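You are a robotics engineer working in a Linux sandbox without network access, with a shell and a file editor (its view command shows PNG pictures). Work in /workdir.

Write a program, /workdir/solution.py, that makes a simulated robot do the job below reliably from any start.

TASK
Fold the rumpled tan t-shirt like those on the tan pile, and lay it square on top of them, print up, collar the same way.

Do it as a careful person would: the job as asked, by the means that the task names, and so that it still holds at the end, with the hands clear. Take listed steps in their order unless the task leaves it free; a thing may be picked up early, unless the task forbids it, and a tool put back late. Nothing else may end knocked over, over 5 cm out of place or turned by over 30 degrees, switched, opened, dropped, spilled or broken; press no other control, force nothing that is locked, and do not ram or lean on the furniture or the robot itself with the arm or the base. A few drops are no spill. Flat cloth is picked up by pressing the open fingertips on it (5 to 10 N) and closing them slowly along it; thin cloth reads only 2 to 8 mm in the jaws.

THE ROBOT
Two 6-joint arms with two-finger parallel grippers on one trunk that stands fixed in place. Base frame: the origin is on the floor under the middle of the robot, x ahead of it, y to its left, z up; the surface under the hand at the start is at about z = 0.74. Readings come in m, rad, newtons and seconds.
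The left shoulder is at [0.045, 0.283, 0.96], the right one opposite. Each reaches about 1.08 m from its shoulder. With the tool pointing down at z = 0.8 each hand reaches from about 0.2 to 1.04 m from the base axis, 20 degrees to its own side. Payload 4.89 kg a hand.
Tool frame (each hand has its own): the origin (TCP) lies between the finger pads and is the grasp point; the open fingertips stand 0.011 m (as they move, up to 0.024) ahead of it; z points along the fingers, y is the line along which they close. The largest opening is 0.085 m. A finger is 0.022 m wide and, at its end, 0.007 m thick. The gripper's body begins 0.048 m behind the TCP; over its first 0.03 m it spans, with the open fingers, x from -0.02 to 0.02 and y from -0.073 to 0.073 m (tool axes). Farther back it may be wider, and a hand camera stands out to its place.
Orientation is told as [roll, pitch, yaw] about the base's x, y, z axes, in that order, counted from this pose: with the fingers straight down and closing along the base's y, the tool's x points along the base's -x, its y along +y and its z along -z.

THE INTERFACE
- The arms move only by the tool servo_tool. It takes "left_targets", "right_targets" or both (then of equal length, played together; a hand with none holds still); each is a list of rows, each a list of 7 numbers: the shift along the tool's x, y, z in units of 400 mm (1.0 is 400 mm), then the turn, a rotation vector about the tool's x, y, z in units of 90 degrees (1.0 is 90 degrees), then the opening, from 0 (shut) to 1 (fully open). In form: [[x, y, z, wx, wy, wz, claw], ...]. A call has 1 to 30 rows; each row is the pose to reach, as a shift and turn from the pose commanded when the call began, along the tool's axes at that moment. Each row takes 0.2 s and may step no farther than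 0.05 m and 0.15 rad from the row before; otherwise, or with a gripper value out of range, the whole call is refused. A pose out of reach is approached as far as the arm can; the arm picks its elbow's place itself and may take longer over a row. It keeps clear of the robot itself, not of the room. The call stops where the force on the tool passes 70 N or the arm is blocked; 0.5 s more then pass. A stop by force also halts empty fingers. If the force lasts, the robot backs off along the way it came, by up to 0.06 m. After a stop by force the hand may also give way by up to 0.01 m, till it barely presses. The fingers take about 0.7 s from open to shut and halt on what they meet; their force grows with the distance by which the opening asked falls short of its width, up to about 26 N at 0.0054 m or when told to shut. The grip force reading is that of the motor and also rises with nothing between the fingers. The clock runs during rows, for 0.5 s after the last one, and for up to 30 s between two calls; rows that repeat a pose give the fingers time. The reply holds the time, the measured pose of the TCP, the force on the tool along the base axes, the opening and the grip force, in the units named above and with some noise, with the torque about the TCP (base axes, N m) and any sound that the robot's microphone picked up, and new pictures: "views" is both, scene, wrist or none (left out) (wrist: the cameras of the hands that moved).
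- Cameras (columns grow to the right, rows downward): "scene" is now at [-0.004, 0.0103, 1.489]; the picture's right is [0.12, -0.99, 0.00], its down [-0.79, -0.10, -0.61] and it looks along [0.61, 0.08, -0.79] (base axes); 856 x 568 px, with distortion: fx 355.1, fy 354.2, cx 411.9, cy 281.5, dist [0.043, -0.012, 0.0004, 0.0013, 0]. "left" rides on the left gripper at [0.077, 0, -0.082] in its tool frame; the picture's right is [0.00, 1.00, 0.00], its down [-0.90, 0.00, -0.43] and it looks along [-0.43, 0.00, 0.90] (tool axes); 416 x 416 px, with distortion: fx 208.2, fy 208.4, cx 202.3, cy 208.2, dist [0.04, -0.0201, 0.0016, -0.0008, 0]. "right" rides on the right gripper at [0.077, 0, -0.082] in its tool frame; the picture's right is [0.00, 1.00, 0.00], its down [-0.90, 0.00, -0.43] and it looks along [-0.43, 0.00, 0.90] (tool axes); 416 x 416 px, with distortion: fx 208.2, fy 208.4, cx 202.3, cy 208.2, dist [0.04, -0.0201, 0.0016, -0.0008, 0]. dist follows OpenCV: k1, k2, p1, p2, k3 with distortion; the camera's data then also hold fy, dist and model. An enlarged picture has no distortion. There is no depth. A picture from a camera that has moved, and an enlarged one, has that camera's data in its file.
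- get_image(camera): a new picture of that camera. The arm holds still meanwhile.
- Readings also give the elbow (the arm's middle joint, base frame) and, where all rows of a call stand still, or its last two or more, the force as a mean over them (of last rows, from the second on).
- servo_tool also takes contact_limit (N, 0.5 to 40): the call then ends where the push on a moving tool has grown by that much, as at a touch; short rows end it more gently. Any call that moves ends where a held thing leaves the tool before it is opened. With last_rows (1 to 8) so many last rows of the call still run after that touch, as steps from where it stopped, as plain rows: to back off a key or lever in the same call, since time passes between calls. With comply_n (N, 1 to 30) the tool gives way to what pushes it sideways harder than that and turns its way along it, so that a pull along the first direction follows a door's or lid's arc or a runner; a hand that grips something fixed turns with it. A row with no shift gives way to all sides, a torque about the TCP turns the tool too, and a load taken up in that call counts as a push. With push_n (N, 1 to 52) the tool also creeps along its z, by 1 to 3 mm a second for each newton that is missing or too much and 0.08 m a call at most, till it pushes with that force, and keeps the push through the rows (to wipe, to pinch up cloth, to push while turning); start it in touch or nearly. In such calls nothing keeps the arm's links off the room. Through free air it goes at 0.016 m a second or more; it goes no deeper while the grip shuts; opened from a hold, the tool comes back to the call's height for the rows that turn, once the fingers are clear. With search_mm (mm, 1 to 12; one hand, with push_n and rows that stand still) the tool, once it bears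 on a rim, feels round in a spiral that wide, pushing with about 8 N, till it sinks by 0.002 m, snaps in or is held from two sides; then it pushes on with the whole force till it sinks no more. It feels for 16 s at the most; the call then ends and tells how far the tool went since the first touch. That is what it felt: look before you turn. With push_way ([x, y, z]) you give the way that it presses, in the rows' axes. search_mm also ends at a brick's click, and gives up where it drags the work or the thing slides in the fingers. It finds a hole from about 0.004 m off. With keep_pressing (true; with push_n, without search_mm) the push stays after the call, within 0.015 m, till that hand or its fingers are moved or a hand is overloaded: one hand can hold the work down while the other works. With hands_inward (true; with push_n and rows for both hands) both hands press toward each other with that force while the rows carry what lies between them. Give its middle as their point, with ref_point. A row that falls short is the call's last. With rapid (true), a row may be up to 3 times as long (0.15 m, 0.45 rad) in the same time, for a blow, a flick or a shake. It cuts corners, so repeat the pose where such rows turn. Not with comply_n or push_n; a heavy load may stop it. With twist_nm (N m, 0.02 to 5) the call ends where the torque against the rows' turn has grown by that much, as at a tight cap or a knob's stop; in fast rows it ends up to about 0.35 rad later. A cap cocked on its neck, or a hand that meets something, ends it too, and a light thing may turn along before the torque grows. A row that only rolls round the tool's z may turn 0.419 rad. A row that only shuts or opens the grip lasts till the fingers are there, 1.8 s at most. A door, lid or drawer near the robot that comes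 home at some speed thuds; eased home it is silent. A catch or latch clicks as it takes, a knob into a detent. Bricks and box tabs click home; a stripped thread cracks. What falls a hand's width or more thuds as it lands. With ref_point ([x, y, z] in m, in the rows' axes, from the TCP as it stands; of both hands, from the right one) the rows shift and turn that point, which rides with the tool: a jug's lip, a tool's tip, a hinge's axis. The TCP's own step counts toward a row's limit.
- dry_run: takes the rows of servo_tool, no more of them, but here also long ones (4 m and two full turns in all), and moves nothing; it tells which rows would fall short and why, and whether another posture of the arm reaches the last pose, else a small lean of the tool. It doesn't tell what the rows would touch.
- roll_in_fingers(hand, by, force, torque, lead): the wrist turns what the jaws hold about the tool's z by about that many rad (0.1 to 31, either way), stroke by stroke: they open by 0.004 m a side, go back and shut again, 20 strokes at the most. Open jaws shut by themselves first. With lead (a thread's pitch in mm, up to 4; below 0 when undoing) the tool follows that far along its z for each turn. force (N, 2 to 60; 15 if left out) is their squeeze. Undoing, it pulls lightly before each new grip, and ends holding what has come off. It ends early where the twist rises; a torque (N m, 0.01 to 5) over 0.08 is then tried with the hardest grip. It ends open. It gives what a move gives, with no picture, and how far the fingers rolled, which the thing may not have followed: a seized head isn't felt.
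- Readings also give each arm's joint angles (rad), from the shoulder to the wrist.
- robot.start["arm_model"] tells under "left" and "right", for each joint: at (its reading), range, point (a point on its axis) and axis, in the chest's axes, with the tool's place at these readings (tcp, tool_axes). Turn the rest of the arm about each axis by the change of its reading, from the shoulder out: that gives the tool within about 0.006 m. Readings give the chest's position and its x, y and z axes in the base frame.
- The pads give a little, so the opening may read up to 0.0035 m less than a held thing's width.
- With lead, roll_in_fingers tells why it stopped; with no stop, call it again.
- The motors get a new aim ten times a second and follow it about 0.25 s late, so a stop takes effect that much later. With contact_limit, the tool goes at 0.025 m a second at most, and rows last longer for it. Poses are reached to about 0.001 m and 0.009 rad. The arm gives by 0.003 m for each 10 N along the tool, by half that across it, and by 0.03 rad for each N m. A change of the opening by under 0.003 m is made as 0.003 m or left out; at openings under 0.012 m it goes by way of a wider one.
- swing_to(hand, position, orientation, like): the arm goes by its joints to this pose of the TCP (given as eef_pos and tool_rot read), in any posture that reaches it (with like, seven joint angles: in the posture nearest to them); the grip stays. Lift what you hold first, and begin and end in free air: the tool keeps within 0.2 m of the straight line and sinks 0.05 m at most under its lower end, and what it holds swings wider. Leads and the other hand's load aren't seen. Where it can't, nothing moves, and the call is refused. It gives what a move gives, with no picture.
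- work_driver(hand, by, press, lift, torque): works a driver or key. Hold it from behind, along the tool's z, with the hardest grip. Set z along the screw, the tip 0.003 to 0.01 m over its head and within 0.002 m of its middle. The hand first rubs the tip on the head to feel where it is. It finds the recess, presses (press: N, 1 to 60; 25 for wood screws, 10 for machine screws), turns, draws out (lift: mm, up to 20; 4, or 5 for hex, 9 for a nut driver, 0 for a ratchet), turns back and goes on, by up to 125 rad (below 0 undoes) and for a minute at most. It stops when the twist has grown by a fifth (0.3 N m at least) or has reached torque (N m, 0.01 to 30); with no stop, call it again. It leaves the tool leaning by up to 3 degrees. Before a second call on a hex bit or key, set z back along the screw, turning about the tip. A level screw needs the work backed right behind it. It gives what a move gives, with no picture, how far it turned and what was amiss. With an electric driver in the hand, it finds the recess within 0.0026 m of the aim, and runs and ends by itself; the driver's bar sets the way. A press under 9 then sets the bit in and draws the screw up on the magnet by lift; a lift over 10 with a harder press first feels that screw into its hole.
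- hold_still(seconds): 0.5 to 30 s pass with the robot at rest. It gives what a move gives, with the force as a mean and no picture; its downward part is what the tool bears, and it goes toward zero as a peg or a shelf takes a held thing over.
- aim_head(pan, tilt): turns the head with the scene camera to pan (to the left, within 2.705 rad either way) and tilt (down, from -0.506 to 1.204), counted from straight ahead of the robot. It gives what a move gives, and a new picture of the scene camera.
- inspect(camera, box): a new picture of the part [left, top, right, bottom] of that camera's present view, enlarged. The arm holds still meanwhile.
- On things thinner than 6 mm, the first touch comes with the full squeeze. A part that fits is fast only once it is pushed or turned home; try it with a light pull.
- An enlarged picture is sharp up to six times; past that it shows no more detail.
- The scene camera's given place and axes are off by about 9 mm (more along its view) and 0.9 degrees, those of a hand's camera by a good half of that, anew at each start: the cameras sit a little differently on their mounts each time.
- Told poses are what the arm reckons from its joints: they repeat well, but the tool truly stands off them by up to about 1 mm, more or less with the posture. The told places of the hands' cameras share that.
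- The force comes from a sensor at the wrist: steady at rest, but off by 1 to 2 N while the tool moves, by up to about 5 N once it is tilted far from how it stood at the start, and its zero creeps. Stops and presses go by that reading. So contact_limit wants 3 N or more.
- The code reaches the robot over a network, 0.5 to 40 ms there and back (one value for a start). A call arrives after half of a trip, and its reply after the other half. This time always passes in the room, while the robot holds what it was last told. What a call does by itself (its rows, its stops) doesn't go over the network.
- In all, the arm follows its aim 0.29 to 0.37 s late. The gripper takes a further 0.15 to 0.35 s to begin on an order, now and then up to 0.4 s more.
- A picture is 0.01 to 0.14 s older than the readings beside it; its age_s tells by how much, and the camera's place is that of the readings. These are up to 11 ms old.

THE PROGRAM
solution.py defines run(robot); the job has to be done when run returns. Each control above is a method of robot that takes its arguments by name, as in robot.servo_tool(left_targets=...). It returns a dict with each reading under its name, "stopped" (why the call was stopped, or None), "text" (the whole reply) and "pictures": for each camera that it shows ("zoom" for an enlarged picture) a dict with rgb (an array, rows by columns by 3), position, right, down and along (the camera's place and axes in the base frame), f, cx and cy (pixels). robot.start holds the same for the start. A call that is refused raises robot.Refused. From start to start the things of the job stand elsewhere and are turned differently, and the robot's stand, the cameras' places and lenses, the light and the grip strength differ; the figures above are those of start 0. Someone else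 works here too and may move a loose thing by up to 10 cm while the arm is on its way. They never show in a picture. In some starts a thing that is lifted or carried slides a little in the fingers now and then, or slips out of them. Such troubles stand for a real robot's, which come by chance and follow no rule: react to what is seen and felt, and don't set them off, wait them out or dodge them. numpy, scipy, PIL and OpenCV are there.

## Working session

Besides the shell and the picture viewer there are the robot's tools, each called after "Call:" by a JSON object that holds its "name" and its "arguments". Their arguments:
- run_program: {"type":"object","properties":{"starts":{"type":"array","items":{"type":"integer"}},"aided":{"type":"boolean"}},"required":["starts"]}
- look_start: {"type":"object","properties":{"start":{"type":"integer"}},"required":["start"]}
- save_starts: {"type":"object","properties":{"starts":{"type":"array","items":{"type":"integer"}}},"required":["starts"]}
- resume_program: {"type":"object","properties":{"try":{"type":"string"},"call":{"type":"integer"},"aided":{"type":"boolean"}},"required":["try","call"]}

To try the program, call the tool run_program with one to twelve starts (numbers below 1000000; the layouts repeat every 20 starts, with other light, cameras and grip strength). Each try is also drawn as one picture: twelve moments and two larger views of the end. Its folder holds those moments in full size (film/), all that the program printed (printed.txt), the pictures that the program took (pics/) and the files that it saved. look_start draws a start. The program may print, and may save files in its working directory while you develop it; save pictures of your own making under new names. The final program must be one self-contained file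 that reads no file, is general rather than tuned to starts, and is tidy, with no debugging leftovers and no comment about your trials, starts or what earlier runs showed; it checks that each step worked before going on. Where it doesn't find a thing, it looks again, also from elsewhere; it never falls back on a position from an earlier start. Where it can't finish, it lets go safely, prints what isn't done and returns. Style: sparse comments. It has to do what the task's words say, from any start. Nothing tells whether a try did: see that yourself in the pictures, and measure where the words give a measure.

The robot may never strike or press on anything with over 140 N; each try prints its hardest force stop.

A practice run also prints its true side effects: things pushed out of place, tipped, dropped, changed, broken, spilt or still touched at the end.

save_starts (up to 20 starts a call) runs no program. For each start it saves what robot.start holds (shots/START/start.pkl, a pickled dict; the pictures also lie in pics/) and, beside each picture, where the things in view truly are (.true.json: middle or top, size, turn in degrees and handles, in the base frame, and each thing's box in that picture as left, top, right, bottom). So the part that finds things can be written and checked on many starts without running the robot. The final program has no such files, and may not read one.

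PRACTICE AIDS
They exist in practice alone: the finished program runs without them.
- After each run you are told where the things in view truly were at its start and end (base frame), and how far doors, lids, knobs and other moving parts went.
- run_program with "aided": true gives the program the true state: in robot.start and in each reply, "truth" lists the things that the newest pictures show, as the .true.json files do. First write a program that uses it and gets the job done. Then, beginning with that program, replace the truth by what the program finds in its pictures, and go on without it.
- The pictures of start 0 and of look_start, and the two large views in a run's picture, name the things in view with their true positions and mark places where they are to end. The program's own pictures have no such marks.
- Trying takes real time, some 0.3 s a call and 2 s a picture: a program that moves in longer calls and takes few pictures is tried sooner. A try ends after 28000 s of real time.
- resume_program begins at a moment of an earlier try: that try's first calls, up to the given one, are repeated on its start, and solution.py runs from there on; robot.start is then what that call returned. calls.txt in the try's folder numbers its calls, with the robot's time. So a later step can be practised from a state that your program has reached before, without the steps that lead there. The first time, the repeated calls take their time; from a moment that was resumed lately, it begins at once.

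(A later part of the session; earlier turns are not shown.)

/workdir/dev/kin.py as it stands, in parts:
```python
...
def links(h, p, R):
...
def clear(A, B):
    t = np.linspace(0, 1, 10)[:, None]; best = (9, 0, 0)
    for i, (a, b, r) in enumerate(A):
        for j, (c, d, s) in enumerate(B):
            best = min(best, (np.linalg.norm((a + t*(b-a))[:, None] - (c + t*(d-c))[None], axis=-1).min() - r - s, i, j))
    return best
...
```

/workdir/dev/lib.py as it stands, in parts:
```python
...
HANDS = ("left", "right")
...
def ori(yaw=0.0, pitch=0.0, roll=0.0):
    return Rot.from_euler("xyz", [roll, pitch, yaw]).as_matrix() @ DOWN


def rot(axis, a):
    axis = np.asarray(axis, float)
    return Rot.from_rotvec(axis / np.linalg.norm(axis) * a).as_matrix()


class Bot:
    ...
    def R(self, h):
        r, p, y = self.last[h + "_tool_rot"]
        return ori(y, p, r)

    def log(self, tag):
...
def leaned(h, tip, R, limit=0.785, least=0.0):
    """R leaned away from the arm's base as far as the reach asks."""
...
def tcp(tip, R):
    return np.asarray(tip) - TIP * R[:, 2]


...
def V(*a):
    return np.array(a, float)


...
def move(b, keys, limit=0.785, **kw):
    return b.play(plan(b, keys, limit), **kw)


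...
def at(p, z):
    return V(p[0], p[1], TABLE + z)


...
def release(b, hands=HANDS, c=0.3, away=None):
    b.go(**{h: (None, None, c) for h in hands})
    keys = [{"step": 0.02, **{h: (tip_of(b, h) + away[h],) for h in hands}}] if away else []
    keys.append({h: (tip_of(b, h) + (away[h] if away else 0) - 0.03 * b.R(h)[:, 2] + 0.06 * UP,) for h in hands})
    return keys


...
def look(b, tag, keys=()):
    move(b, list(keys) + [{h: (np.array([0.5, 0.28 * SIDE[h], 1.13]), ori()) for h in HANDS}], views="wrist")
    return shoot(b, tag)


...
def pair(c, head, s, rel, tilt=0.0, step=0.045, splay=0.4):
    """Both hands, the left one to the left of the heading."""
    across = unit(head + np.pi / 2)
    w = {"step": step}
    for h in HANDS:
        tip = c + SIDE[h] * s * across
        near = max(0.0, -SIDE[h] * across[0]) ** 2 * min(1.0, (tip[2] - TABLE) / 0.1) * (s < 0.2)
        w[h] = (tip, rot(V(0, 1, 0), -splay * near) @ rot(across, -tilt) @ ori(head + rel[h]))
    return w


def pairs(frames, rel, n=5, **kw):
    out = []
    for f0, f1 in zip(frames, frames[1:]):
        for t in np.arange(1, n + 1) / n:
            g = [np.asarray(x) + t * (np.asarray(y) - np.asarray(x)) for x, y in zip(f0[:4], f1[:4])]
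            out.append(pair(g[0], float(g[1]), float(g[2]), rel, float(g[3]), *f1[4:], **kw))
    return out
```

```bash
cd /workdir; cat dev/e4.py; cat dev/fake.py; cat dev/kin.py; cat dev/viz.py; cat dev/sheet.py
```

```text
def run(robot):
    b = Bot(robot)
    n = [0.5077, 0.6649, 0.5792, 0.5861, 0.5961, 0.5277, 0.6743, 0.5381, 0.6681, 0.5246].index(robot.start["left_eef_pos"][0])
    shake = n % 2
    tension = (0.0, 0.015, 0.03)[n % 3]
    g4 = ("across", "ridge", "across2")[(n // 2) % 3]
    high4 = (0.28, 0.16)[(n // 3) % 2]
    g5 = ("side", "ridge", "sidetilt", "side", "ridge", "sidetilt", "sidefix", "sidefix", "sidefix", "side")[n]
    low5 = n in (1, 3, 5, 7)
    regrip = (0.004, 0.0, 0.008)[n % 3]
    print(n, shake, tension, g4, high4, g5, low5, regrip)
    t = truth(robot.start)
    b.box = view_box(robot.aim_head(pan=-0.12, tilt=0.92)["pictures"]["scene"])
    look(b, "0")
    move(b, [{"left": (V(0.62, 0.12, 1.0), ori(-1.3)), "right": (V(0.55, -0.25, 1.0), ori(1.3))}], views="wrist"); shoot(b, "a", False)
    move(b, [{"left": (V(0.62, 0.15, 1.05), ori(-2.7)), "right": (V(0.6, -0.5, 1.05), ori(2.2))}], views="wrist"); shoot(b, "b", False)
    move(b, [{"left": (V(0.66, 0.15, 0.98), ori(-0.5, 0.3)), "right": (V(0.6, -0.45, 1.0), ori(0, 0.3))}], views="wrist"); shoot(b, "c", False)
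    neck = np.array(t["neck"]); a, c = np.array(t["own_corners"][2]), np.array(t["own_corners"][3])
    yaw = np.arctan2(-(c - a)[0], (c - a)[1]) - 0.045
    pk = dict(regrip=regrip)

    # G1
    c0 = neck - 0.035 * unit(yaw); rel = {"left": 0.5, "right": -0.5}
    w = pair(at(c0, 0), yaw, 0.13, rel)
    pinch(b, {h: w[h] for h in HANDS}, **pk, tag="1")
    H = np.radians(-58); e = unit(H); C1 = V(0.74, -0.20, 0); s = 0.122
    top = at(C1 - 0.60 * e, 0.68)
    move(b, pairs([(at(c0, 0.002), yaw, 0.13, 0), (at(c0, 0.08), yaw, s, 0.15), (V(0.58, 0.1, 1.1), -0.2, s, 0.4), (top, H, s, 0.5)], rel)); b.log("hang")
    if shake:
        move(b, pairs([(top, H, s, 0.5)] + [(top + d * e, H, s, 0.5, 0.1) for d in (0.1, 0, 0.1, 0)], rel, n=1), rapid=True); b.log("shake")
    move(b, pairs([(top, H, s, 0.5), (at(C1 - 0.57 * e, 0.62), H, s, 0.5), (at(C1 - 0.06 * e, 0.06), H, s, 0.4), (at(C1, 0.014), H, s, 0.2)], rel)); b.log("laid")
    look(b, "1", release(b))

    # G2
    t = truth(b.last); O = at(t["neck"], 0) + 0.017 * e; f = unit(H + np.pi / 2)
    sh = O - 0.062 * e + 0.13 * f; hem = at(t["own_corners"][0], 0) + 0.014 * e - 0.02 * f
    pinch(b, {"left": (hem, ori(H)), "right": (sh, ori(H))}, opening=0.035, **pk, tag="2")
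    XC, Y0 = 0.50, -0.362
    L = 0.606 + tension
    def line(x, z, skew, step=0.045):
        return {"left": (V(x - skew, Y0 + 0.062 + L * np.cos(np.arcsin(skew / L)), TABLE + z), ori(-np.pi / 2)), "right": (V(x, Y0 + 0.062, TABLE + z), ori(-np.pi / 2)), "step": step}
    d = (hem - sh) / np.linalg.norm(hem - sh); mid = (hem + sh) / 2
    move(b, [{"left": (at(mid + d * L / 2, 0.12),), "right": (at(mid - d * L / 2, 0.12),)}, line(0.78, 0.42, 0.12), line(0.87, 0.52, 0.078)], views="scene"); b.log("hang2")
    k1 = line(XC - 0.125, 0.016, 0.075, 0.03); k1["left"] = (k1["left"][0] + V(0.01, 0, 0.025), k1["left"][1])
    yh = k1["left"][0][1] - tension
    move(b, [line(0.85, 0.46, 0.078), line(XC - 0.06, 0.06, 0.078), k1]); b.log("laid2")
    move(b, [{"left": (V(XC - 0.14, yh, TABLE + 0.06),), "step": 0.025}, {"left": (V(XC - 0.068, yh, TABLE + 0.02),), "step": 0.025}])
    look(b, "2", release(b))

    # G3
    t = truth(b.last); own = np.array(t["own_corners"]); xc = t["neck"][0]; O = at(t["neck"], 0) + V(0, -0.017, 0)
    g = {"left": own[1] + V(-0.02, -0.016, 0), "right": own[2] + V(-0.026, 0.0, 0)}
    pinch(b, {"left": (g["left"], ori(-np.pi / 2)), "right": (g["right"], ori(0))}, opening=0.035, **pk, tag="3")
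    flat = {"left": V(XC + 0.20, O[1] + 0.662, 0), "right": V(xc + 0.315, O[1] + 0.21, 0)}
    end = {"left": V(XC + 0.068, O[1] + 0.662, 0), "right": V(xc - 0.022, O[1] + 0.21, 0)}
    keys = []
    for a in np.linspace(0, np.pi, 10)[1:]:
        keys.append({"step": 0.035, **{h: (at((flat[h] + end[h]) / 2 + (flat[h] - end[h]) / 2 * np.cos(a), 0.02 * a / np.pi + 0.8 * np.linalg.norm(flat[h] - end[h]) / 2 * np.sin(a)),) for h in HANDS}})
    move(b, keys); b.log("fold3")
    look(b, "3", release(b))

    # G4
    t = truth(b.last); own = np.array(t["own_corners"]); H = -np.pi / 2; e = unit(H); O = at(t["neck"], 0) + 0.017 * e
    yhem = own[:2, 1].mean()
    if g4 == "ridge":
        rel = {"left": 0.0, "right": 0.0}; c = O - 0.07 * e; s = 0.118; op = 0.04; s2 = s - 0.01; veff = 0.08
    else:
        rel = {"left": np.pi / 2, "right": np.pi / 2}; op = 0.06 if g4 == "across" else 0.045; c = O - (0.085 - op / 2) * e; s = s2 = 0.122; veff = 0.08
    w = pair(at(c, 0), H, s, rel)
    pinch(b, {h: w[h] for h in HANDS}, opening=op, depth=0.006, **pk, tag="4")
    d = V(XC, yhem - (veff - 0.045), 0)
    move(b, pairs([(at(c, 0.004), H, s, 0), (at(c - 0.08 * e, 0.11), H, s2, 0), (at((c + d) / 2, high4), H, s2, 0.1), (at(d + 0.1 * e, 0.12), H, s2, 0.3), (at(d, 0.025), H, s2, 0.4 if g4 == "ridge" else 0.2, 0.03)], rel)); b.log("half")
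    look(b, "4", release(b, c=0.2, away={h: -0.04 * e for h in HANDS}))

    # G5
    H = np.pi / 2; e = unit(H); c = V(XC, yhem - 0.045, 0); rel = {"left": 0.0, "right": 0.0}
    s, op, force = {"side": (0.125, 0.06, 10), "sidetilt": (0.125, 0.06, 10), "sidefix": (0.125, 0.06, 10), "ridge": (0.105, 0.06, 16)}[g5]
    w = pair(at(c, 0), H, s, rel)
    if g5 in ("sidetilt", "sidefix"):
        w = {h: (w[h][0], rot(e, -0.15 * SIDE[h]) @ w[h][1]) for h in HANDS}
    if g5 == "sidefix":
        cc = op / 0.085
        move(b, [{h: (at(w[h][0], 0.08), w[h][1], cc) for h in HANDS}], views="wrist")
        move(b, [{h: (at(w[h][0], 0.012),) for h in HANDS}])
        b.go(left=(), right=(), rows=8, push_n=force); b.log("push5")
        b.play({h: [(b.pos(h) - SIDE[h] * unit(H + np.pi / 2) * 0.02 * k / 3, b.R(h), (cc * 2 / 3, cc / 3, 0)[k - 1]) for k in (1, 2, 3)] for h in HANDS}, push_n=force); b.log("shut5")
        s -= 0.02
    else:
        pinch(b, {h: w[h] for h in HANDS}, opening=op, force=force, depth=0.012, **pk, tag="5")
    s2 = 0.10 if g5 != "ridge" else 0.09
    P = V(0.516, -0.563, 0); fin = P + V(0.186 - 0.095, 0, 0)
    if low5:
        fr = [(at(c, 0.005), H, s, 0), (at(c, 0.06), H, s2, 0.1), (V(0.55, 0.2, 0.95), 0.8, s2, 0.3), (V(0.52, -0.1, 0.98), 0, s2, 0.3), (V(0.42, -0.50, 1.0), -0.2, s2, 0.3), (V(0.42, -0.563, 0.95), 0, s2, 0.3), (at(fin, 0.065), 0, s2, 0.3, 0.03)]
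    else:
        fr = [(at(c, 0.005), H, s, 0), (at(c - 0.03 * e, 0.08), H, s2, 0.1), (V(0.5, 0.1, 1.05), 1.0, s2, 0.4), (V(0.45, -0.2, 1.11), 0, s2, 0.4), (V(0.30, -0.563, 1.11), 0, s2, 0.4), (V(0.33, -0.563, 1.05), 0, s2, 0.4), (at(fin - V(0.05, 0, 0), 0.10), 0, s2, 0.3), (at(fin, 0.065), 0, s2, 0.3, 0.03)]
    move(b, pairs(fr[:4], rel), views="scene"); b.log("hang5")
    move(b, pairs(fr[3:], rel), limit=0.8, views="both"); b.log("laid5")
    look(b, "5", release(b, c=0.4))
import sys, pickle, json, os, numpy as np, importlib.util
sys.path.insert(0, '/workdir/dev')
from scipy.spatial.transform import Rotation as Rot
import kin
class Fake:
    Refused = RuntimeError
    def __init__(self, n):
        self.start = pickle.load(open(f'/workdir/shots/{n}/start.pkl', 'rb'))
        self.start['truth'] = json.load(open(f'/workdir/shots/{n}/pics/000_scene.true.json'))['things']
        self.s = dict(self.start); self.n = 0
        self.P = {h: (np.array(self.s[h+'_eef_pos']), kin.ori()) for h in kin.HANDS}
    def servo_tool(self, **k):
        self.n += 1; rows = {}
        for h in kin.HANDS:
            t = k.get(h + '_targets')
            if t:
                p, R = self.P[h]; rows[h] = [(p + R @ np.array(r[:3]) * .4, R @ Rot.from_rotvec(np.array(r[3:6]) * np.pi / 2).as_matrix()) for r in t]
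                m = 3 if k.get('rapid') else 1
                for a, b in zip([(p, R)] + rows[h], rows[h]):
                    if np.linalg.norm(a[0]-b[0]) > .05*m or Rot.from_matrix(a[1].T @ b[1]).magnitude() > .15*m: print('  STEP', self.n, h, np.linalg.norm(a[0]-b[0]), Rot.from_matrix(a[1].T @ b[1]).magnitude())
                n = len(t)
        worst = (9,); st = q6 = 0
        for i in range(n):
            for h in rows: self.P[h] = rows[h][i]
            L = {h: kin.links(h, *self.P[h]) for h in kin.HANDS}
            worst = min(worst, kin.clear(L['left'][0], L['right'][0]) + (i,)); st = max(st, *[L[h][1] for h in L]); q6 = max(q6, *[abs(L[h][2]) for h in L])
        if worst[0] < 0.04 or st > 0.80 or q6 > 2.9: print(f'  call {self.n} clear {worst[0]:.3f} {worst[1:]} stretch {st:.3f} q6 {q6:.2f}', *[self.P[h][0].round(2) for h in kin.HANDS])
        self.s = dict(self.s); self.s['time_s'] += n * .2 + .5
        for h in kin.HANDS:
            p, R = self.P[h]
            self.s[h+'_ft_force'] = [0, 0, k.get('push_n', 0)]
            self.s[h+'_eef_pos'] = list(p); self.s[h+'_tool_rot'] = list(Rot.from_matrix(R @ kin.DOWN).as_euler('xyz'))
        return self.s
    def aim_head(self, **k): return self.s
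    def inspect(self, **k):
        self.k = getattr(self, 'k', -1) + 1
        own = [None, [[0.555, 0.35, 0.743], [0.268, 0.216, 0.724], [0.56, -0.147, 0.741], [0.761, 0.058, 0.745]], [[.44,.31,.74],[.735,.29,.74],[.85,-.16,.74],[.56,-.16,.74]], [[.44,.31,.74],[.55,.31,.74],[.45,-.16,.74],[.56,-.16,.74]]]
        neck = [None, [.749,-.211,.74], [.5,-.345,.74], [.5,-.345,.74], [.5,.34,.76]]
        if self.k == 0: return {'pictures': {'zoom': {}}, 'truth': self.start['truth']}
        return {'pictures': {'zoom': {}}, 'truth': [{'name': 'tan t-shirt', 'own_corners': own[min(self.k, 3)], 'neck': neck[min(self.k, 4)], 'top_z': 0, 'lies_open': 0}]}
if __name__ == '__main__':
    spec = importlib.util.spec_from_file_location('sol', '/workdir/solution.py'); m = importlib.util.module_from_spec(spec); spec.loader.exec_module(m)
    os.makedirs('/tmp/fake', exist_ok=True); os.chdir('/tmp/fake')
    for n in sys.argv[1:]:
        print('start', n); f = Fake(int(n)); m.run(f); print('  time', round(f.s['time_s']), 'calls', f.n)
from lib import *
def links(h, p, R):
    w5 = p - 0.242 * R[:, 2]; w = w5 - BASE[h]
    r = max(np.hypot(w[0], w[1]), 0.14)
    a = np.arctan2(w[1], w[0]) + SIDE[h] * np.arcsin(0.134 / r)
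    lat = np.array([-np.sin(a), np.cos(a), 0.0]); d = unit(a)
    n = np.cross(R[:, 2], lat); n /= np.linalg.norm(n)
    w4 = w5 - 0.1 * n; q = w4 - BASE[h]; x, z = q @ d, q[2]; D = min(np.hypot(x, z), 0.8169)
    al = np.arctan2(z, x) + np.arccos((0.425**2 + D*D - 0.392**2) / (2*0.425*D))
    e = BASE[h] + 0.425 * (np.cos(al) * d + np.sin(al) * UP); inn = -SIDE[h] * lat
    caps = [(BASE[h] + .137*inn, e + .137*inn, .06), (e + .17*inn, e - .03*inn, .062), (e + .007*inn, w4 - .127*inn, .045), (w4 - .17*inn, w4, .045), (w4 - .05*n, w5, .045), (w5 - .05*R[:,2], p - .06*R[:,2], .045),
            (p - .07*R[:,2] + .05*R[:,1], p - .07*R[:,2] - .05*R[:,1], .025), (p - .082*R[:,2] + .077*R[:,0], p - .082*R[:,2], .022)]
    q6 = np.arctan2(-R[:,0] @ np.cross(n, R[:,2]), -R[:,0] @ n)
    return caps, np.hypot(x, z), q6, np.arccos(R[:,2] @ lat)
def clear(A, B):
    t = np.linspace(0, 1, 10)[:, None]; best = (9, 0, 0)
    for i, (a, b, r) in enumerate(A):
        for j, (c, d, s) in enumerate(B):
            best = min(best, (np.linalg.norm((a + t*(b-a))[:, None] - (c + t*(d-c))[None], axis=-1).min() - r - s, i, j))
    return best
def check(rows, every=3):
    n = len(rows['left'])
    for k in list(range(0, n, every)) + [n-1]:
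        L = {h: links(h, *rows[h][k][:2]) for h in HANDS}
        c = clear(L['left'][0], L['right'][0])
        print(k, *[f"{h[0]} {rows[h][k][0].round(2)} lean {np.degrees(np.arccos(-rows[h][k][1][2,2])):.0f} st {L[h][1]:.3f} q6 {L[h][2]:.2f} q5 {L[h][3]:.2f}|" for h in HANDS], f"clear {c[0]:.3f} {c[1:]}")
import numpy as np, cv2, pickle, json
def project(p, P):
    d = np.asarray(P, float) - np.asarray(p['position'])
    z = d @ np.asarray(p['along']); x = d @ np.asarray(p['right']) / z; y = d @ np.asarray(p['down']) / z
    k = p.get('dist'); k = np.zeros(5) if k is None else k
    r2 = x*x + y*y; s = 1 + k[0]*r2 + k[1]*r2*r2 + k[4]*r2**3
    u = x*s + 2*k[2]*x*y + k[3]*(r2 + 2*x*x); v = y*s + k[2]*(r2 + 2*y*y) + 2*k[3]*x*y
    u = p['cx'] + p['f']*u; v = p['cy'] + p.get('fy', p['f'])*v
    bad = (z < 0.01) | (r2 > 3)
    return np.where(bad, -1e4, u), np.where(bad, -1e4, v)
def top(p, z=0.74, xr=(0.15, 1.1), yr=(-0.9, 0.65), res=0.0015, grid=True):
    xs = np.arange(xr[1], xr[0], -res); ys = np.arange(yr[1], yr[0], -res)
    X, Y = np.meshgrid(xs, ys, indexing='ij')
    u, v = project(p, np.stack([X, Y, np.full_like(X, z)], -1))
    im = cv2.remap(np.ascontiguousarray(p['rgb'][..., ::-1]), u.astype('f4'), v.astype('f4'), cv2.INTER_CUBIC)
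    if grid:
        for x in np.arange(np.ceil(xr[0]*10)/10, xr[1], .1):
            r = int(round((xr[1]-x)/res)); cv2.putText(im, f'{x:.1f}', (2, r-2), 0, .4, (0,255,255))
            for y in np.arange(np.ceil(yr[0]*10)/10, yr[1], .1):
                c = int(round((yr[1]-y)/res)); cv2.drawMarker(im, (c, r), (0,255,255), 0, 5)
        for y in np.arange(np.ceil(yr[0]*10)/10, yr[1], .1):
            c = int(round((yr[1]-y)/res)); cv2.putText(im, f'{y:.1f}', (c-10, 12), 0, .4, (0,255,255))
    return im
def load(path):
    p = json.load(open(path[:-4] + '.json')); p['rgb'] = cv2.imread(path)[..., ::-1].copy(); return p
import sys, glob; sys.path.insert(0, '/workdir/dev')
from viz import *
import os
def sheet(runs, tags=None, res=0.002, xr=(0.22, 0.98), yr=(-0.42, 0.48), out='/workdir/pics/t.png'):
    rows = []
    for d in runs:
        fs = sorted(glob.glob(d + '/look_*.pkl')) if tags is None else [f'{d}/look_{t}.pkl' for t in tags]
        ims = []
        for f in fs:
            if not os.path.exists(f): continue
            p = pickle.load(open(f, 'rb')); im = top(p.get('scene', p), 0.745, xr, yr, res, grid=res < 0.0015); cv2.putText(im, d.split('/')[-1] + ' ' + f.split('look_')[1][:-4], (30, im.shape[0]-6), 0, .5, (255,255,255)); ims.append(im)
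        if ims: rows.append(np.hstack(ims))
    w = max(r.shape[1] for r in rows)
    cv2.imwrite(out, np.vstack([np.pad(r, ((0,0),(0,w-r.shape[1]),(0,0))) for r in rows]))
if __name__ == '__main__':
    sheet(sorted(glob.glob('/workdir/runs/' + sys.argv[1] + '*')), res=float(sys.argv[2]) if len(sys.argv) > 2 else 0.002)
```

View /workdir/start0/pics/000_scene.png

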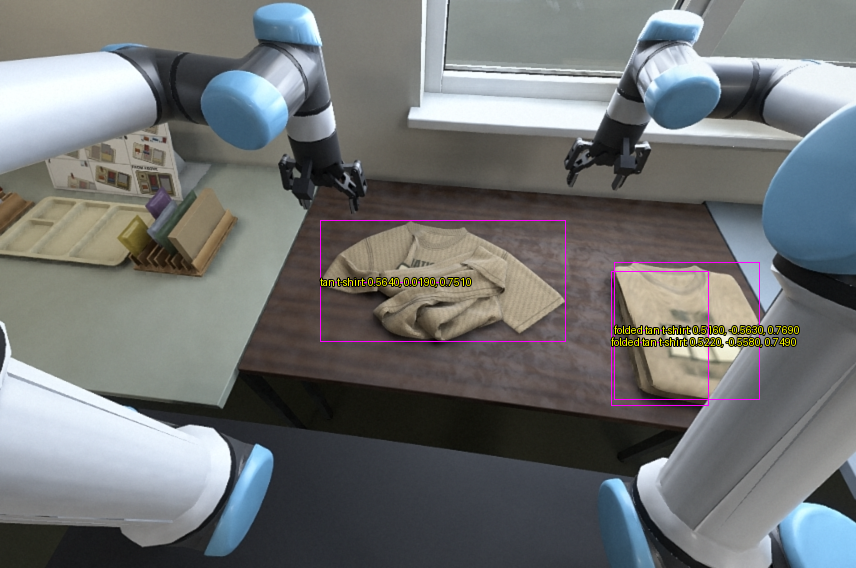

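```bash
cd /workdir; python dev/sheet.py 004 0.003; cat dev/e3.py | head -80; python dev/fake.py 0 1
```

```text
def run(robot):
    b = Bot(robot)
    var, mode, rows, zr, extra = {0.5077: ("X", 1, 8, 0.275, 0.02), 0.6649: ("X", 0, 8, 0.275, 0.05), 0.5792: ("M", 1, 5, 0.26, 0.02),
                                  0.5861: ("Y", 1, 8, 0, 0), 0.5961: ("M", 1, 12, 0.29, 0.02)}[robot.start["left_eef_pos"][0]]
    t = truth(robot.start)
    b.box = view_box(robot.aim_head(pan=0, tilt=0.92)["pictures"]["scene"])
    neck = np.array(t["neck"]); a, c = np.array(t["own_corners"][2]), np.array(t["own_corners"][3])
    yaw = np.arctan2(-(c - a)[0], (c - a)[1]) - 0.045
    T = 0.742
    pk = dict(mode=mode, rows=rows)

    def take(c, head, s, rel, **kw):
        pinch(b, {h: (c + SIDE[h] * s * unit(head + np.pi / 2), ori(head + rel[h])) for h in HANDS}, **pk, **kw)

    def at(p, z):
        return V(p[0], p[1], T + z)

    # G1
    c0 = neck - 0.035 * unit(yaw); rel = {"left": 0.5, "right": -0.5}
    take(c0, yaw, 0.13, rel)
    H = np.radians(-55); e = unit(H); C1 = V(0.74, -0.20, T); s = 0.122
    carry(b, [(at(c0, 0.002), yaw, 0.13, 0), (at(c0, 0.08), yaw, s, 0.15), (V(0.58, 0.1, 1.1), -0.2, s, 0.4), (at(C1 - 0.60 * e, 0.68), H, s, 0.5)], rel); b.log("hang")
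    carry(b, [(at(C1 - 0.60 * e, 0.68), H, s, 0.5), (at(C1 - 0.57 * e, 0.62), H, s, 0.5), (at(C1 - 0.06 * e, 0.06), H, s, 0.4), (at(C1, 0.012), H, s, 0.2)], rel); b.log("laid")
    release(b); look(b, "1")
    # G2
    O = C1 + 0.052 * e; H2 = H + np.pi / 2; s = 0.2965
    c = O - 0.3585 * e + 0.132 * unit(H2); rel = {"left": -np.pi / 2, "right": -np.pi / 2}
    take(c, H2, s, rel)
    H3 = np.radians(0); f = unit(H3)
    M = V(0.53, 0.05, T) if var != "Y" else V(0.50, 0.04, T)
    K = lambda x, z, step=0.045: (at(M + x * f, z), H3, s + 0.004, 0, step)
    keys = [(at(c, 0.002), H2, s, 0), (at(c, 0.1), H2, s + 0.004, 0)]
    if var == "Y":
        keys += [K(0.2, 0.4), K(0.32, 0.50)]
        carry(b, keys, rel, views="scene"); b.log("hang2")
        carry(b, [keys[-1], K(0.30, 0.46), K(-0.08, 0.06), K(-0.13, 0.012, 0.03)], rel); b.log("laid2")
    else:
        sr = -0.155
        keys += [K(sr + extra + 0.50 - zr, 0.50)]
        carry(b, keys, rel, views="scene"); b.log("hang2")
        carry(b, [keys[-1], K(sr, zr, 0.03)], rel, views="scene"); b.log("turn2")
        carry(b, [K(sr, zr), K(sr + 0.01, zr - 0.03, 0.03), K(0.08, 0.04, 0.03), K(0.13, 0.012, 0.03)], rel); b.log("laid2")
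    release(b); look(b, "2")
    H = H3 - np.pi / 2; e = unit(H); O = M + 0.3585 * e
    if var == "Y":
        own = np.array(truth(b.last)["own_corners"])
        hem = max(own[:2], key=lambda p: p @ f); sl = max(own[2:], key=lambda p: p @ f)
        g = {"left": hem - 0.022 * f + 0.016 * e, "right": sl - 0.025 * f - 0.008 * e}
        R = {"left": ori(H3 - np.pi / 2), "right": ori(H3 - np.pi / 4)}
        pinch(b, {h: (g[h], R[h]) for h in HANDS}, **pk)
        r = {h: (g[h] - M) @ f - 0.138 for h in HANDS}
        b.play({h: [(tcp(at(g[h] - r[h] * (1 - np.cos(a)) * f, 0.015 * a / np.pi + 0.85 * r[h] * np.sin(a)), R[h]), R[h], 0) for a in np.linspace(0, np.pi, 19)[1:]] for h in HANDS}); b.log("fold")
        release(b); look(b, "2b")
    if var in "XY":
        rel = {"left": 0.3, "right": -0.3}; s = 0.122
        c = O - 0.068 * e
        take(c, H, s, rel)
        s2 = s - 0.008
        if var == "Y":
            d = c - 0.585 * e
            carry(b, [(at(c, 0.002), H, s, 0), (at(c - 0.08 * e, 0.13), H, s2, 0), (at((c + d) / 2, 0.26), H, s2, 0), (at(d + 0.08 * e, 0.13), H, s2, 0.2), (at(d, 0.025), H, s2, 0.2)], rel); b.log("half")
            release(b); look(b, "3")
            return
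        N = V(0.40, -0.08, T); K = lambda x, z, tilt=0.4, step=0.045: (at(N + x * unit(0), z), 0, s2, tilt, step)
        keys = [(at(c, 0.002), H, s, 0), (at(c - 0.04 * e, 0.1), H, s2, 0.15), (at(c - 0.2 * e, 0.4), H / 2, s2, 0.4), K(0.36, 0.66, 0.6)]
        carry(b, keys, rel, views="scene"); b.log("hang3")
        carry(b, [keys[-1], K(0.33, 0.61, 0.6), K(0.0, 0.30)], rel, views="scene"); b.log("turn3")
        carry(b, [K(0, 0.30), K(0.01, 0.27), K(0.25, 0.06), K(0.30, 0.025, 0.3, 0.03)], rel); b.log("laid3")
        release(b); look(b, "3")
    else:
        rel = {"left": np.pi / 2, "right": np.pi / 2}; s = 0.125
        c = O - 0.36 * e
        take(c, H, s, rel)
        N = V(0.40, -0.08, T); K = lambda x, z, tilt=0.0, step=0.045: (at(N + x * unit(0), z), 0, s, tilt, step)
        keys = [(at(c, 0.002), H, s, 0), (at(c, 0.2), H, s, 0), (at(c, 0.38), H, s, 0), K(0.40, 0.39)]
        carry(b, keys, rel, views="scene"); b.log("hang3")
        carry(b, [keys[-1], K(0.37, 0.33), K(0.05, 0.06, 0.5), K(0.0, 0.02, 0.6, 0.03)], rel); b.log("laid3")
        release(b); look(b, "3")
start 0
0 0 0.0 across 0.28 side False 0.004
  call 10 clear 0.023 (1, 6, 23) stretch 0.784 q6 2.91 [0.52 0.38 1.44] [0.3  0.24 1.44]
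  call 11 clear 0.038 (1, 6, 0) stretch 0.785 q6 2.89 [ 0.84 -0.13  0.78] [ 0.63 -0.26  0.78]
  call 37 clear 0.020 (0, 5, 15) stretch 0.784 q6 1.15 [0.62 0.28 0.79] [0.38 0.28 0.79]
  call 38 clear 0.031 (4, 5, 0) stretch 0.696 q6 1.05 [0.62 0.28 0.79] [0.38 0.28 0.79]
  call 39 clear 0.013 (4, 4, 5) stretch 0.751 q6 1.08 [0.5  0.28 1.15] [ 0.5  -0.28  1.15]
  call 46 clear -0.068 (2, 1, 8) stretch 0.799 q6 1.55 [ 0.6  -0.45  0.82] [ 0.6  -0.66  0.83]
  time 105 calls 48
start 1
1 1 0.015 across 0.28 ridge True 0.0
  call 9 clear 0.023 (1, 6, 23) stretch 0.784 q6 2.91 [0.52 0.38 1.44] [0.3  0.24 1.44]
  call 10 clear 0.023 (1, 6, 4) stretch 0.784 q6 2.91 [0.52 0.38 1.44] [0.3  0.24 1.44]
  call 11 clear 0.038 (1, 6, 0) stretch 0.785 q6 2.89 [ 0.84 -0.13  0.78] [ 0.63 -0.26  0.78]
  call 34 clear 0.020 (0, 5, 15) stretch 0.784 q6 1.15 [0.62 0.28 0.79] [0.38 0.28 0.79]
  call 35 clear 0.031 (4, 5, 0) stretch 0.696 q6 1.05 [0.62 0.28 0.79] [0.38 0.28 0.79]
  call 36 clear 0.013 (4, 4, 5) stretch 0.751 q6 1.08 [0.5  0.28 1.15] [ 0.5  -0.28  1.15]
  call 41 clear 0.030 (6, 6, 14) stretch 0.755 q6 1.73 [ 0.51 -0.01  1.  ] [ 0.51 -0.19  1.  ]
  call 42 clear 0.002 (4, 0, 11) stretch 0.799 q6 1.10 [ 0.59 -0.46  0.82] [ 0.6  -0.65  0.83]
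  time 102 calls 44
```

View /workdir/pics/t.png

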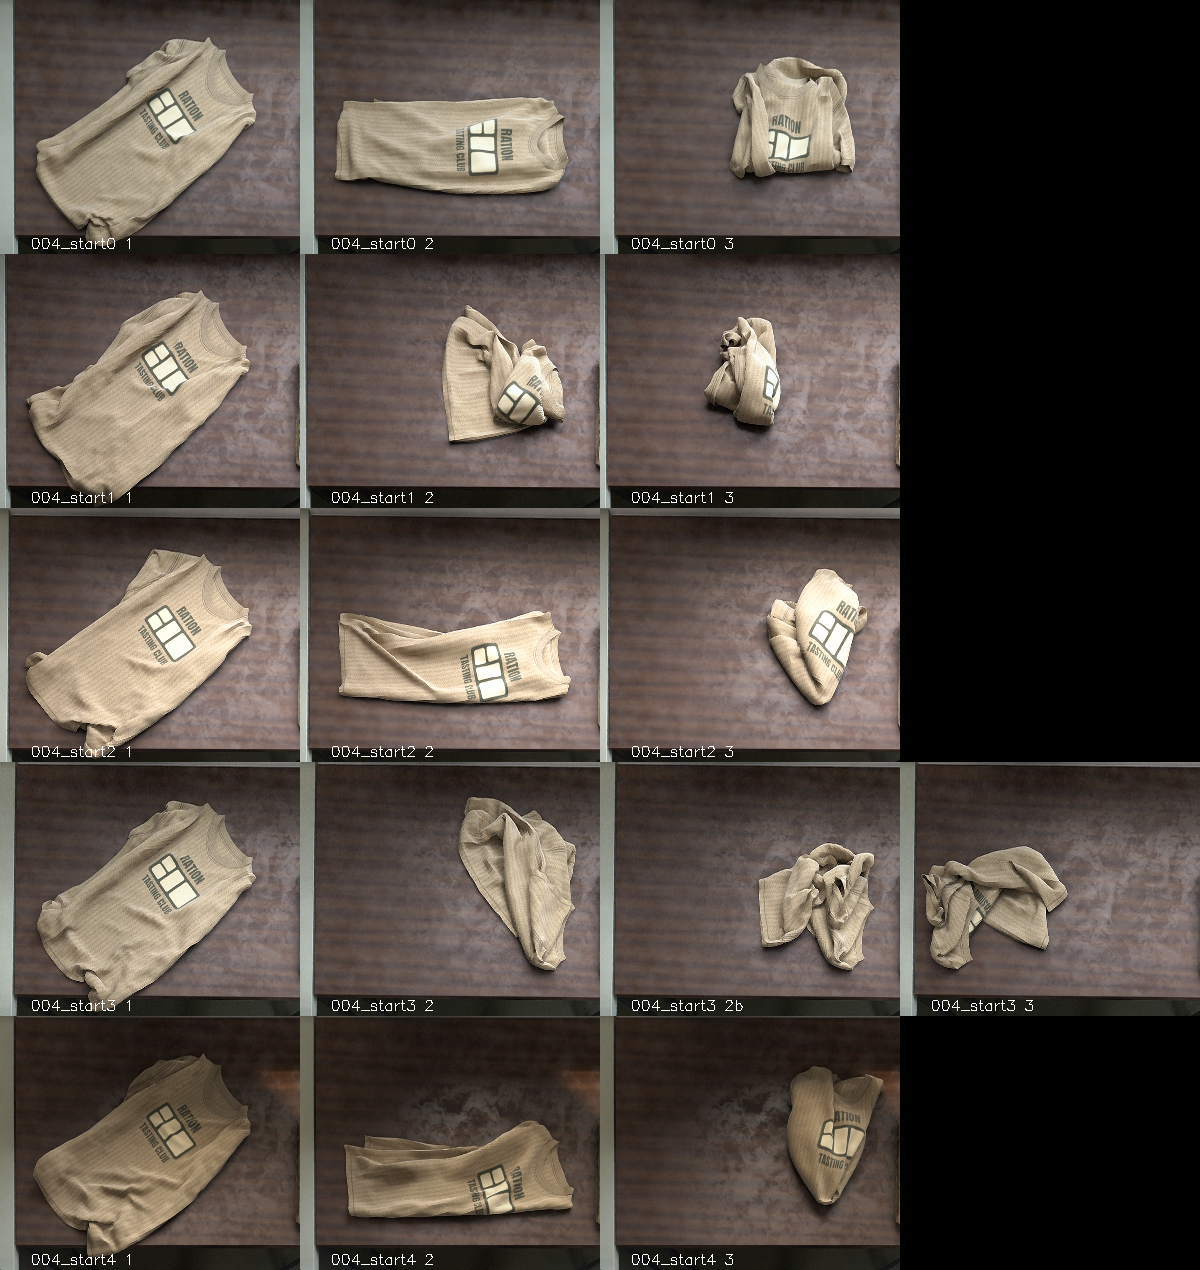

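```bash
cd /workdir; cat > /tmp/q.py <<'E'
import sys; sys.path.insert(0,'/workdir/dev')
from kin import *
def ev(cl, Rl, cr, Rr):
    L = links('left', tcp(cl,Rl), Rl); R = links('right', tcp(cr,Rr), Rr)
    return clear(L[0], R[0]), L[1], R[1], L[2], R[2]
for c in [V(.31,-.563,1.08), V(.33,-.563,1.04), V(.4,-.563,1.0), V(.5,-.563,.92)]:
    print(c)
    for roll in (0,.5,.9,1.2):
      for tilt in (0,.4,.8):
        out=[]
        for rr in (0,.5,.9):
            Rl = rot(V(0,1,0),-tilt)@rot(V(1,0,0),-roll)@ori(); Rr = rot(V(0,1,0),-tilt)@rot(V(1,0,0),rr)@ori()
            Rl = leaned('left', c+V(0,.1,0), Rl, .8)
            e = ev(c+V(0,.1,0),Rl,c-V(0,.1,0),Rr); out.append(f"{e[0][0]:.3f}{e[0][1:]}")
        print('  roll',roll,'tilt',tilt,Rl[:,2].round(2),*out, f"{e[1]:.2f} {e[2]:.2f}")
E
python /tmp/q.py
```

```text
[ 0.31  -0.563  1.08 ]
  roll 0 tilt 0 [ 0.09 -0.32 -0.94] -0.011(4, 0) -0.023(4, 0) -0.044(7, 0) 0.80 0.57
  roll 0 tilt 0.4 [ 0.45 -0.21 -0.87] -0.041(2, 1) -0.080(4, 0) -0.094(5, 0) 0.80 0.54
  roll 0 tilt 0.8 [ 0.74 -0.09 -0.66] -0.065(5, 2) -0.056(3, 0) -0.086(5, 0) 0.80 0.52
  roll 0.5 tilt 0 [ 0.   -0.48 -0.88] 0.012(4, 0) -0.005(7, 0) -0.041(7, 0) 0.76 0.57
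  roll 0.5 tilt 0.4 [ 0.34 -0.48 -0.81] -0.085(4, 0) -0.087(5, 0) -0.067(7, 0) 0.73 0.54
  roll 0.5 tilt 0.8 [ 0.63 -0.48 -0.61] -0.065(5, 2) -0.092(5, 0) -0.065(7, 0) 0.71 0.52
  roll 0.9 tilt 0 [ 0.   -0.78 -0.62] 0.029(7, 0) -0.028(7, 0) -0.038(7, 0) 0.67 0.57
  roll 0.9 tilt 0.4 [ 0.24 -0.78 -0.57] -0.055(4, 0) -0.059(7, 0) -0.045(7, 0) 0.66 0.54
  roll 0.9 tilt 0.8 [ 0.45 -0.78 -0.43] -0.084(5, 0) -0.047(7, 0) -0.040(6, 0) 0.65 0.52
  roll 1.2 tilt 0 [ 0.   -0.93 -0.36] 0.009(7, 0) -0.032(7, 0) -0.027(7, 0) 0.64 0.57
  roll 1.2 tilt 0.4 [ 0.14 -0.93 -0.33] -0.036(7, 0) -0.047(7, 0) -0.025(7, 0) 0.63 0.54
  roll 1.2 tilt 0.8 [ 0.26 -0.93 -0.25] -0.069(5, 0) -0.034(6, 0) -0.017(6, 0) 0.63 0.52
[ 0.33  -0.563  1.04 ]
  roll 0 tilt 0 [ 0.09 -0.28 -0.96] 0.004(4, 0) -0.006(4, 0) -0.029(7, 0) 0.80 0.55
  roll 0 tilt 0.4 [ 0.44 -0.17 -0.88] -0.064(4, 0) -0.095(4, 0) -0.087(5, 0) 0.80 0.52
  roll 0 tilt 0.8 [ 0.74 -0.07 -0.67] -0.094(2, 0) -0.058(3, 0) -0.081(5, 0) 0.80 0.49
  roll 0.5 tilt 0 [ 0.   -0.48 -0.88] 0.032(4, 0) 0.007(7, 0) -0.027(7, 0) 0.75 0.55
  roll 0.5 tilt 0.4 [ 0.34 -0.48 -0.81] -0.076(4, 0) -0.060(5, 0) -0.055(7, 0) 0.72 0.52
  roll 0.5 tilt 0.8 [ 0.63 -0.48 -0.61] -0.057(7, 0) -0.082(5, 0) -0.064(7, 0) 0.70 0.49
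  roll 0.9 tilt 0 [ 0.   -0.78 -0.62] 0.033(7, 0) -0.012(7, 0) -0.022(7, 0) 0.67 0.55
  roll 0.9 tilt 0.4 [ 0.24 -0.78 -0.57] -0.021(5, 0) -0.038(7, 0) -0.034(7, 0) 0.65 0.52
  roll 0.9 tilt 0.8 [ 0.45 -0.78 -0.43] -0.089(5, 0) -0.033(7, 0) -0.027(7, 0) 0.64 0.49
  roll 1.2 tilt 0 [ 0.   -0.93 -0.36] 0.015(7, 0) -0.011(7, 0) -0.012(7, 0) 0.64 0.55
  roll 1.2 tilt 0.4 [ 0.14 -0.93 -0.33] -0.025(7, 0) -0.027(7, 0) -0.018(7, 0) 0.63 0.52
  roll 1.2 tilt 0.8 [ 0.26 -0.93 -0.25] -0.030(5, 0) -0.011(6, 0) -0.007(7, 0) 0.63 0.49
[ 0.4   -0.563  1.   ]
  roll 0 tilt 0 [ 0.12 -0.31 -0.94] 0.054(4, 0) 0.046(4, 0) 0.033(7, 0) 0.80 0.56
  roll 0 tilt 0.4 [ 0.45 -0.17 -0.87] -0.038(4, 0) -0.041(3, 0) -0.047(5, 0) 0.80 0.52
  roll 0 tilt 0.8 [ 0.74 -0.05 -0.67] -0.077(4, 0) -0.092(4, 0) -0.088(4, 0) 0.80 0.49
  roll 0.5 tilt 0 [ 0.   -0.48 -0.88] 0.092(4, 0) 0.065(7, 0) 0.041(7, 0) 0.76 0.56
  roll 0.5 tilt 0.4 [ 0.34 -0.48 -0.81] 0.011(4, 0) 0.013(5, 0) 0.016(7, 0) 0.73 0.52
  roll 0.5 tilt 0.8 [ 0.63 -0.48 -0.61] -0.073(4, 0) -0.045(5, 0) -0.010(5, 0) 0.71 0.49
  roll 0.9 tilt 0 [ 0.   -0.78 -0.62] 0.090(7, 0) 0.059(7, 0) 0.046(7, 0) 0.69 0.56
  roll 0.9 tilt 0.4 [ 0.24 -0.78 -0.57] 0.046(7, 0) 0.034(7, 0) 0.029(7, 0) 0.67 0.52
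  roll 0.9 tilt 0.8 [ 0.45 -0.78 -0.43] 0.004(5, 0) 0.025(7, 0) 0.025(7, 0) 0.66 0.49
  roll 1.2 tilt 0 [ 0.   -0.93 -0.36] 0.081(7, 0) 0.058(7, 0) 0.048(7, 0) 0.67 0.56
  roll 1.2 tilt 0.4 [ 0.14 -0.93 -0.33] 0.051(7, 0) 0.043(7, 0) 0.041(7, 0) 0.66 0.52
  roll 1.2 tilt 0.8 [ 0.26 -0.93 -0.25] 0.047(7, 0) 0.048(7, 0) 0.046(7, 0) 0.65 0.49
[ 0.5   -0.563  0.92 ]
  roll 0 tilt 0 [ 0.17 -0.35 -0.92] 0.087(6, 6) 0.108(4, 0) 0.113(3, 0) 0.80 0.58
  roll 0 tilt 0.4 [ 0.49 -0.21 -0.85] 0.039(4, 0) 0.035(4, 0) 0.024(5, 0) 0.80 0.53
  roll 0 tilt 0.8 [ 0.77 -0.1  -0.64] -0.032(4, 0) -0.029(5, 0) -0.058(5, 0) 0.80 0.50
  roll 0.5 tilt 0 [ 0.   -0.48 -0.88] 0.101(6, 6) 0.151(6, 6) 0.142(7, 0) 0.79 0.58
  roll 0.5 tilt 0.4 [ 0.34 -0.48 -0.81] 0.095(4, 0) 0.097(4, 0) 0.103(4, 0) 0.75 0.53
  roll 0.5 tilt 0.8 [ 0.63 -0.48 -0.61] 0.023(5, 0) 0.029(5, 0) 0.041(5, 0) 0.73 0.50
  roll 0.9 tilt 0 [ 0.   -0.78 -0.62] 0.142(6, 6) 0.165(7, 0) 0.149(7, 0) 0.72 0.58
  roll 0.9 tilt 0.4 [ 0.24 -0.78 -0.57] 0.142(6, 6) 0.142(7, 0) 0.137(7, 0) 0.70 0.53
  roll 0.9 tilt 0.8 [ 0.45 -0.78 -0.43] 0.119(4, 0) 0.122(4, 0) 0.120(4, 0) 0.69 0.50
  roll 1.2 tilt 0 [ 0.   -0.93 -0.36] 0.166(5, 6) 0.168(7, 0) 0.157(7, 0) 0.71 0.58
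  roll 1.2 tilt 0.4 [ 0.14 -0.93 -0.33] 0.164(7, 0) 0.154(7, 0) 0.153(7, 0) 0.70 0.53
  roll 1.2 tilt 0.8 [ 0.26 -0.93 -0.25] 0.161(7, 0) 0.158(7, 0) 0.160(7, 0) 0.70 0.50
```

```bash
cd /workdir; python - <<'E'
s=open('dev/e4.py').read()
old=s[s.index('    if low5:\n'):s.index('    look(b, "5"')]
new='''    if low5:
        fr = [(at(c, 0.005), H, s, 0), (at(c, 0.06), H, s2, 0.1), (V(0.55, 0.2, 0.95), 0.8, s2, 0.2), (V(0.52, -0.1, 1.0), 0, s2, 0.0), (V(0.40, -0.50, 1.03), -0.2, s2, -0.1), (V(0.40, -0.563, 0.99), 0, s2, -0.1), (at(fin, 0.065), 0, s2, 0.3, 0.03)]
    else:
        fr = [(at(c, 0.005), H, s, 0), (at(c - 0.03 * e, 0.08), H, s2, 0.1), (V(0.52, 0.1, 1.05), 1.0, s2, 0.2), (V(0.47, -0.2, 1.10), 0, s2, 0.0), (V(0.32, -0.563, 1.10), 0, s2, -0.35), (V(0.335, -0.563, 1.05), 0, s2, -0.3), (at(fin - V(0.05, 0, 0), 0.10), 0, s2, 0.2), (at(fin, 0.065), 0, s2, 0.3, 0.03)]
    move(b, pairs(fr[:4], rel), views="scene"); b.log("hang5")
    keys = pairs(fr[3:], rel)
    for i, k in enumerate(keys):
        k["left"] = (k["left"][0], rot(V(1, 0, 0), -0.5 * min(1, (i + 1) / 4)) @ k["left"][1])
    move(b, keys[:5], limit=0.8, views="scene"); b.log("over5")
    move(b, keys[5:], limit=0.8, views="both"); b.log("laid5")
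'''
s=s.replace(old,new)
s=s.replace('(at(d + 0.1 * e, 0.12), H, s2, 0.3), (at(d, 0.025), H, s2, 0.4 if g4 == "ridge" else 0.2, 0.03)]','(at(d + 0.1 * e, 0.12), H, s2, 0.15), (at(d, 0.025), H, s2, 0.25 if g4 == "ridge" else 0.1, 0.03)]')
s=s.replace('look(b, "4", release(b, c=0.2, away={h: -0.04 * e for h in HANDS}))','look(b, "4", release(b, c=0.2, away={h: -0.04 * e for h in HANDS}) + [{"right": (V(0.42, 0.05, 0.92), ori())}])')
open('dev/e4.py','w').write(s)
E
cat dev/lib.py dev/e4.py > solution.py; python dev/fake.py 0 1 2 3
```

```text
start 0
0 0 0.0 across 0.28 side False 0.004
  call 10 clear 0.023 (1, 6, 23) stretch 0.784 q6 2.91 [0.52 0.38 1.44] [0.3  0.24 1.44]
  call 11 clear 0.038 (1, 6, 0) stretch 0.785 q6 2.89 [ 0.84 -0.13  0.78] [ 0.63 -0.26  0.78]
  call 37 clear 0.026 (0, 5, 15) stretch 0.784 q6 1.06 [0.62 0.28 0.79] [0.38 0.28 0.79]
  call 38 clear 0.030 (4, 5, 0) stretch 0.670 q6 1.02 [0.62 0.28 0.79] [0.38 0.28 0.79]
  call 39 clear 0.027 (4, 5, 4) stretch 0.722 q6 1.05 [0.5  0.28 1.15] [ 0.5  -0.28  1.15]
  time 105 calls 49
start 1
1 1 0.015 across 0.28 ridge True 0.0
  call 9 clear 0.023 (1, 6, 23) stretch 0.784 q6 2.91 [0.52 0.38 1.44] [0.3  0.24 1.44]
  call 10 clear 0.023 (1, 6, 4) stretch 0.784 q6 2.91 [0.52 0.38 1.44] [0.3  0.24 1.44]
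  call 11 clear 0.038 (1, 6, 0) stretch 0.785 q6 2.89 [ 0.84 -0.13  0.78] [ 0.63 -0.26  0.78]
  call 34 clear 0.026 (0, 5, 15) stretch 0.784 q6 1.06 [0.62 0.28 0.79] [0.38 0.28 0.79]
  call 35 clear 0.030 (4, 5, 0) stretch 0.670 q6 1.02 [0.62 0.28 0.79] [0.38 0.28 0.79]
  call 36 clear 0.027 (4, 5, 4) stretch 0.722 q6 1.05 [0.5  0.28 1.15] [ 0.5  -0.28  1.15]
  call 41 clear 0.030 (6, 6, 14) stretch 0.755 q6 1.73 [ 0.52 -0.01  1.02] [ 0.52 -0.19  1.02]
  call 42 clear 0.036 (6, 6, 0) stretch 0.752 q6 0.75 [ 0.42 -0.4   1.05] [ 0.38 -0.59  1.05]
  time 102 calls 45
start 2
2 0 0.03 ridge 0.28 sidetilt False 0.008
  call 10 clear 0.023 (1, 6, 22) stretch 0.784 q6 2.91 [0.52 0.38 1.44] [0.3  0.24 1.44]
  call 11 clear 0.038 (1, 6, 0) stretch 0.785 q6 2.89 [ 0.84 -0.13  0.78] [ 0.63 -0.26  0.78]
  call 37 clear 0.004 (4, 5, 19) stretch 0.780 q6 2.64 [0.61 0.28 0.79] [0.39 0.28 0.79]
  call 38 clear 0.004 (4, 5, 0) stretch 0.714 q6 2.62 [0.61 0.28 0.79] [0.39 0.28 0.79]
  call 39 clear 0.001 (2, 5, 3) stretch 0.772 q6 2.66 [0.5  0.28 1.15] [ 0.5  -0.28  1.15]
  time 107 calls 49
start 3
3 1 0.0 ridge 0.16 side True 0.004
  call 10 clear 0.023 (1, 6, 22) stretch 0.784 q6 2.91 [0.52 0.38 1.44] [0.3  0.24 1.44]
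  call 11 clear 0.023 (1, 6, 4) stretch 0.784 q6 2.91 [0.52 0.38 1.44] [0.3  0.24 1.44]
  call 12 clear 0.038 (1, 6, 0) stretch 0.785 q6 2.89 [ 0.84 -0.13  0.78] [ 0.63 -0.26  0.78]
  call 38 clear 0.004 (4, 5, 16) stretch 0.780 q6 2.64 [0.61 0.28 0.79] [0.39 0.28 0.79]
  call 39 clear 0.004 (4, 5, 0) stretch 0.714 q6 2.62 [0.61 0.28 0.79] [0.39 0.28 0.79]
  call 40 clear 0.001 (2, 5, 3) stretch 0.772 q6 2.66 [0.5  0.28 1.15] [ 0.5  -0.28  1.15]
  time 107 calls 50
```

```bash
cd /workdir; sed -i 's/0.25 if g4 == "ridge" else 0.1, 0.03)\], rel))/0.1, 0.03)], rel, splay=0.45))/' dev/e4.py; sed -i 's/min(1.0, (tip\[2\] - TABLE) \/ 0.1)/min(1.0, (tip[2] - TABLE) \/ 0.05)/' dev/lib.py; cat dev/lib.py dev/e4.py > solution.py; python dev/fake.py 0 2
```

```text
start 0
0 0 0.0 across 0.28 side False 0.004
  call 10 clear 0.023 (1, 6, 23) stretch 0.784 q6 2.91 [0.52 0.38 1.44] [0.3  0.24 1.44]
  call 11 clear 0.039 (1, 6, 0) stretch 0.785 q6 2.89 [ 0.84 -0.13  0.78] [ 0.63 -0.26  0.78]
  call 37 clear 0.010 (0, 5, 19) stretch 0.783 q6 1.10 [0.62 0.28 0.79] [0.37 0.28 0.79]
  call 39 clear 0.029 (0, 4, 3) stretch 0.708 q6 1.09 [0.5  0.28 1.15] [ 0.5  -0.28  1.15]
  time 106 calls 49
start 2
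2 0 0.03 ridge 0.28 sidetilt False 0.008
  call 10 clear 0.023 (1, 6, 22) stretch 0.784 q6 2.91 [0.52 0.38 1.44] [0.3  0.24 1.44]
  call 11 clear 0.039 (1, 6, 0) stretch 0.785 q6 2.89 [ 0.84 -0.13  0.78] [ 0.63 -0.26  0.78]
  call 37 clear 0.028 (0, 5, 19) stretch 0.782 q6 2.65 [0.61 0.28 0.79] [0.39 0.28 0.79]
  call 38 clear 0.033 (4, 5, 0) stretch 0.662 q6 2.61 [0.61 0.28 0.79] [0.39 0.28 0.79]
  call 39 clear 0.034 (4, 5, 0) stretch 0.713 q6 2.65 [0.5  0.28 1.15] [ 0.5  -0.28  1.15]
  time 108 calls 49
```

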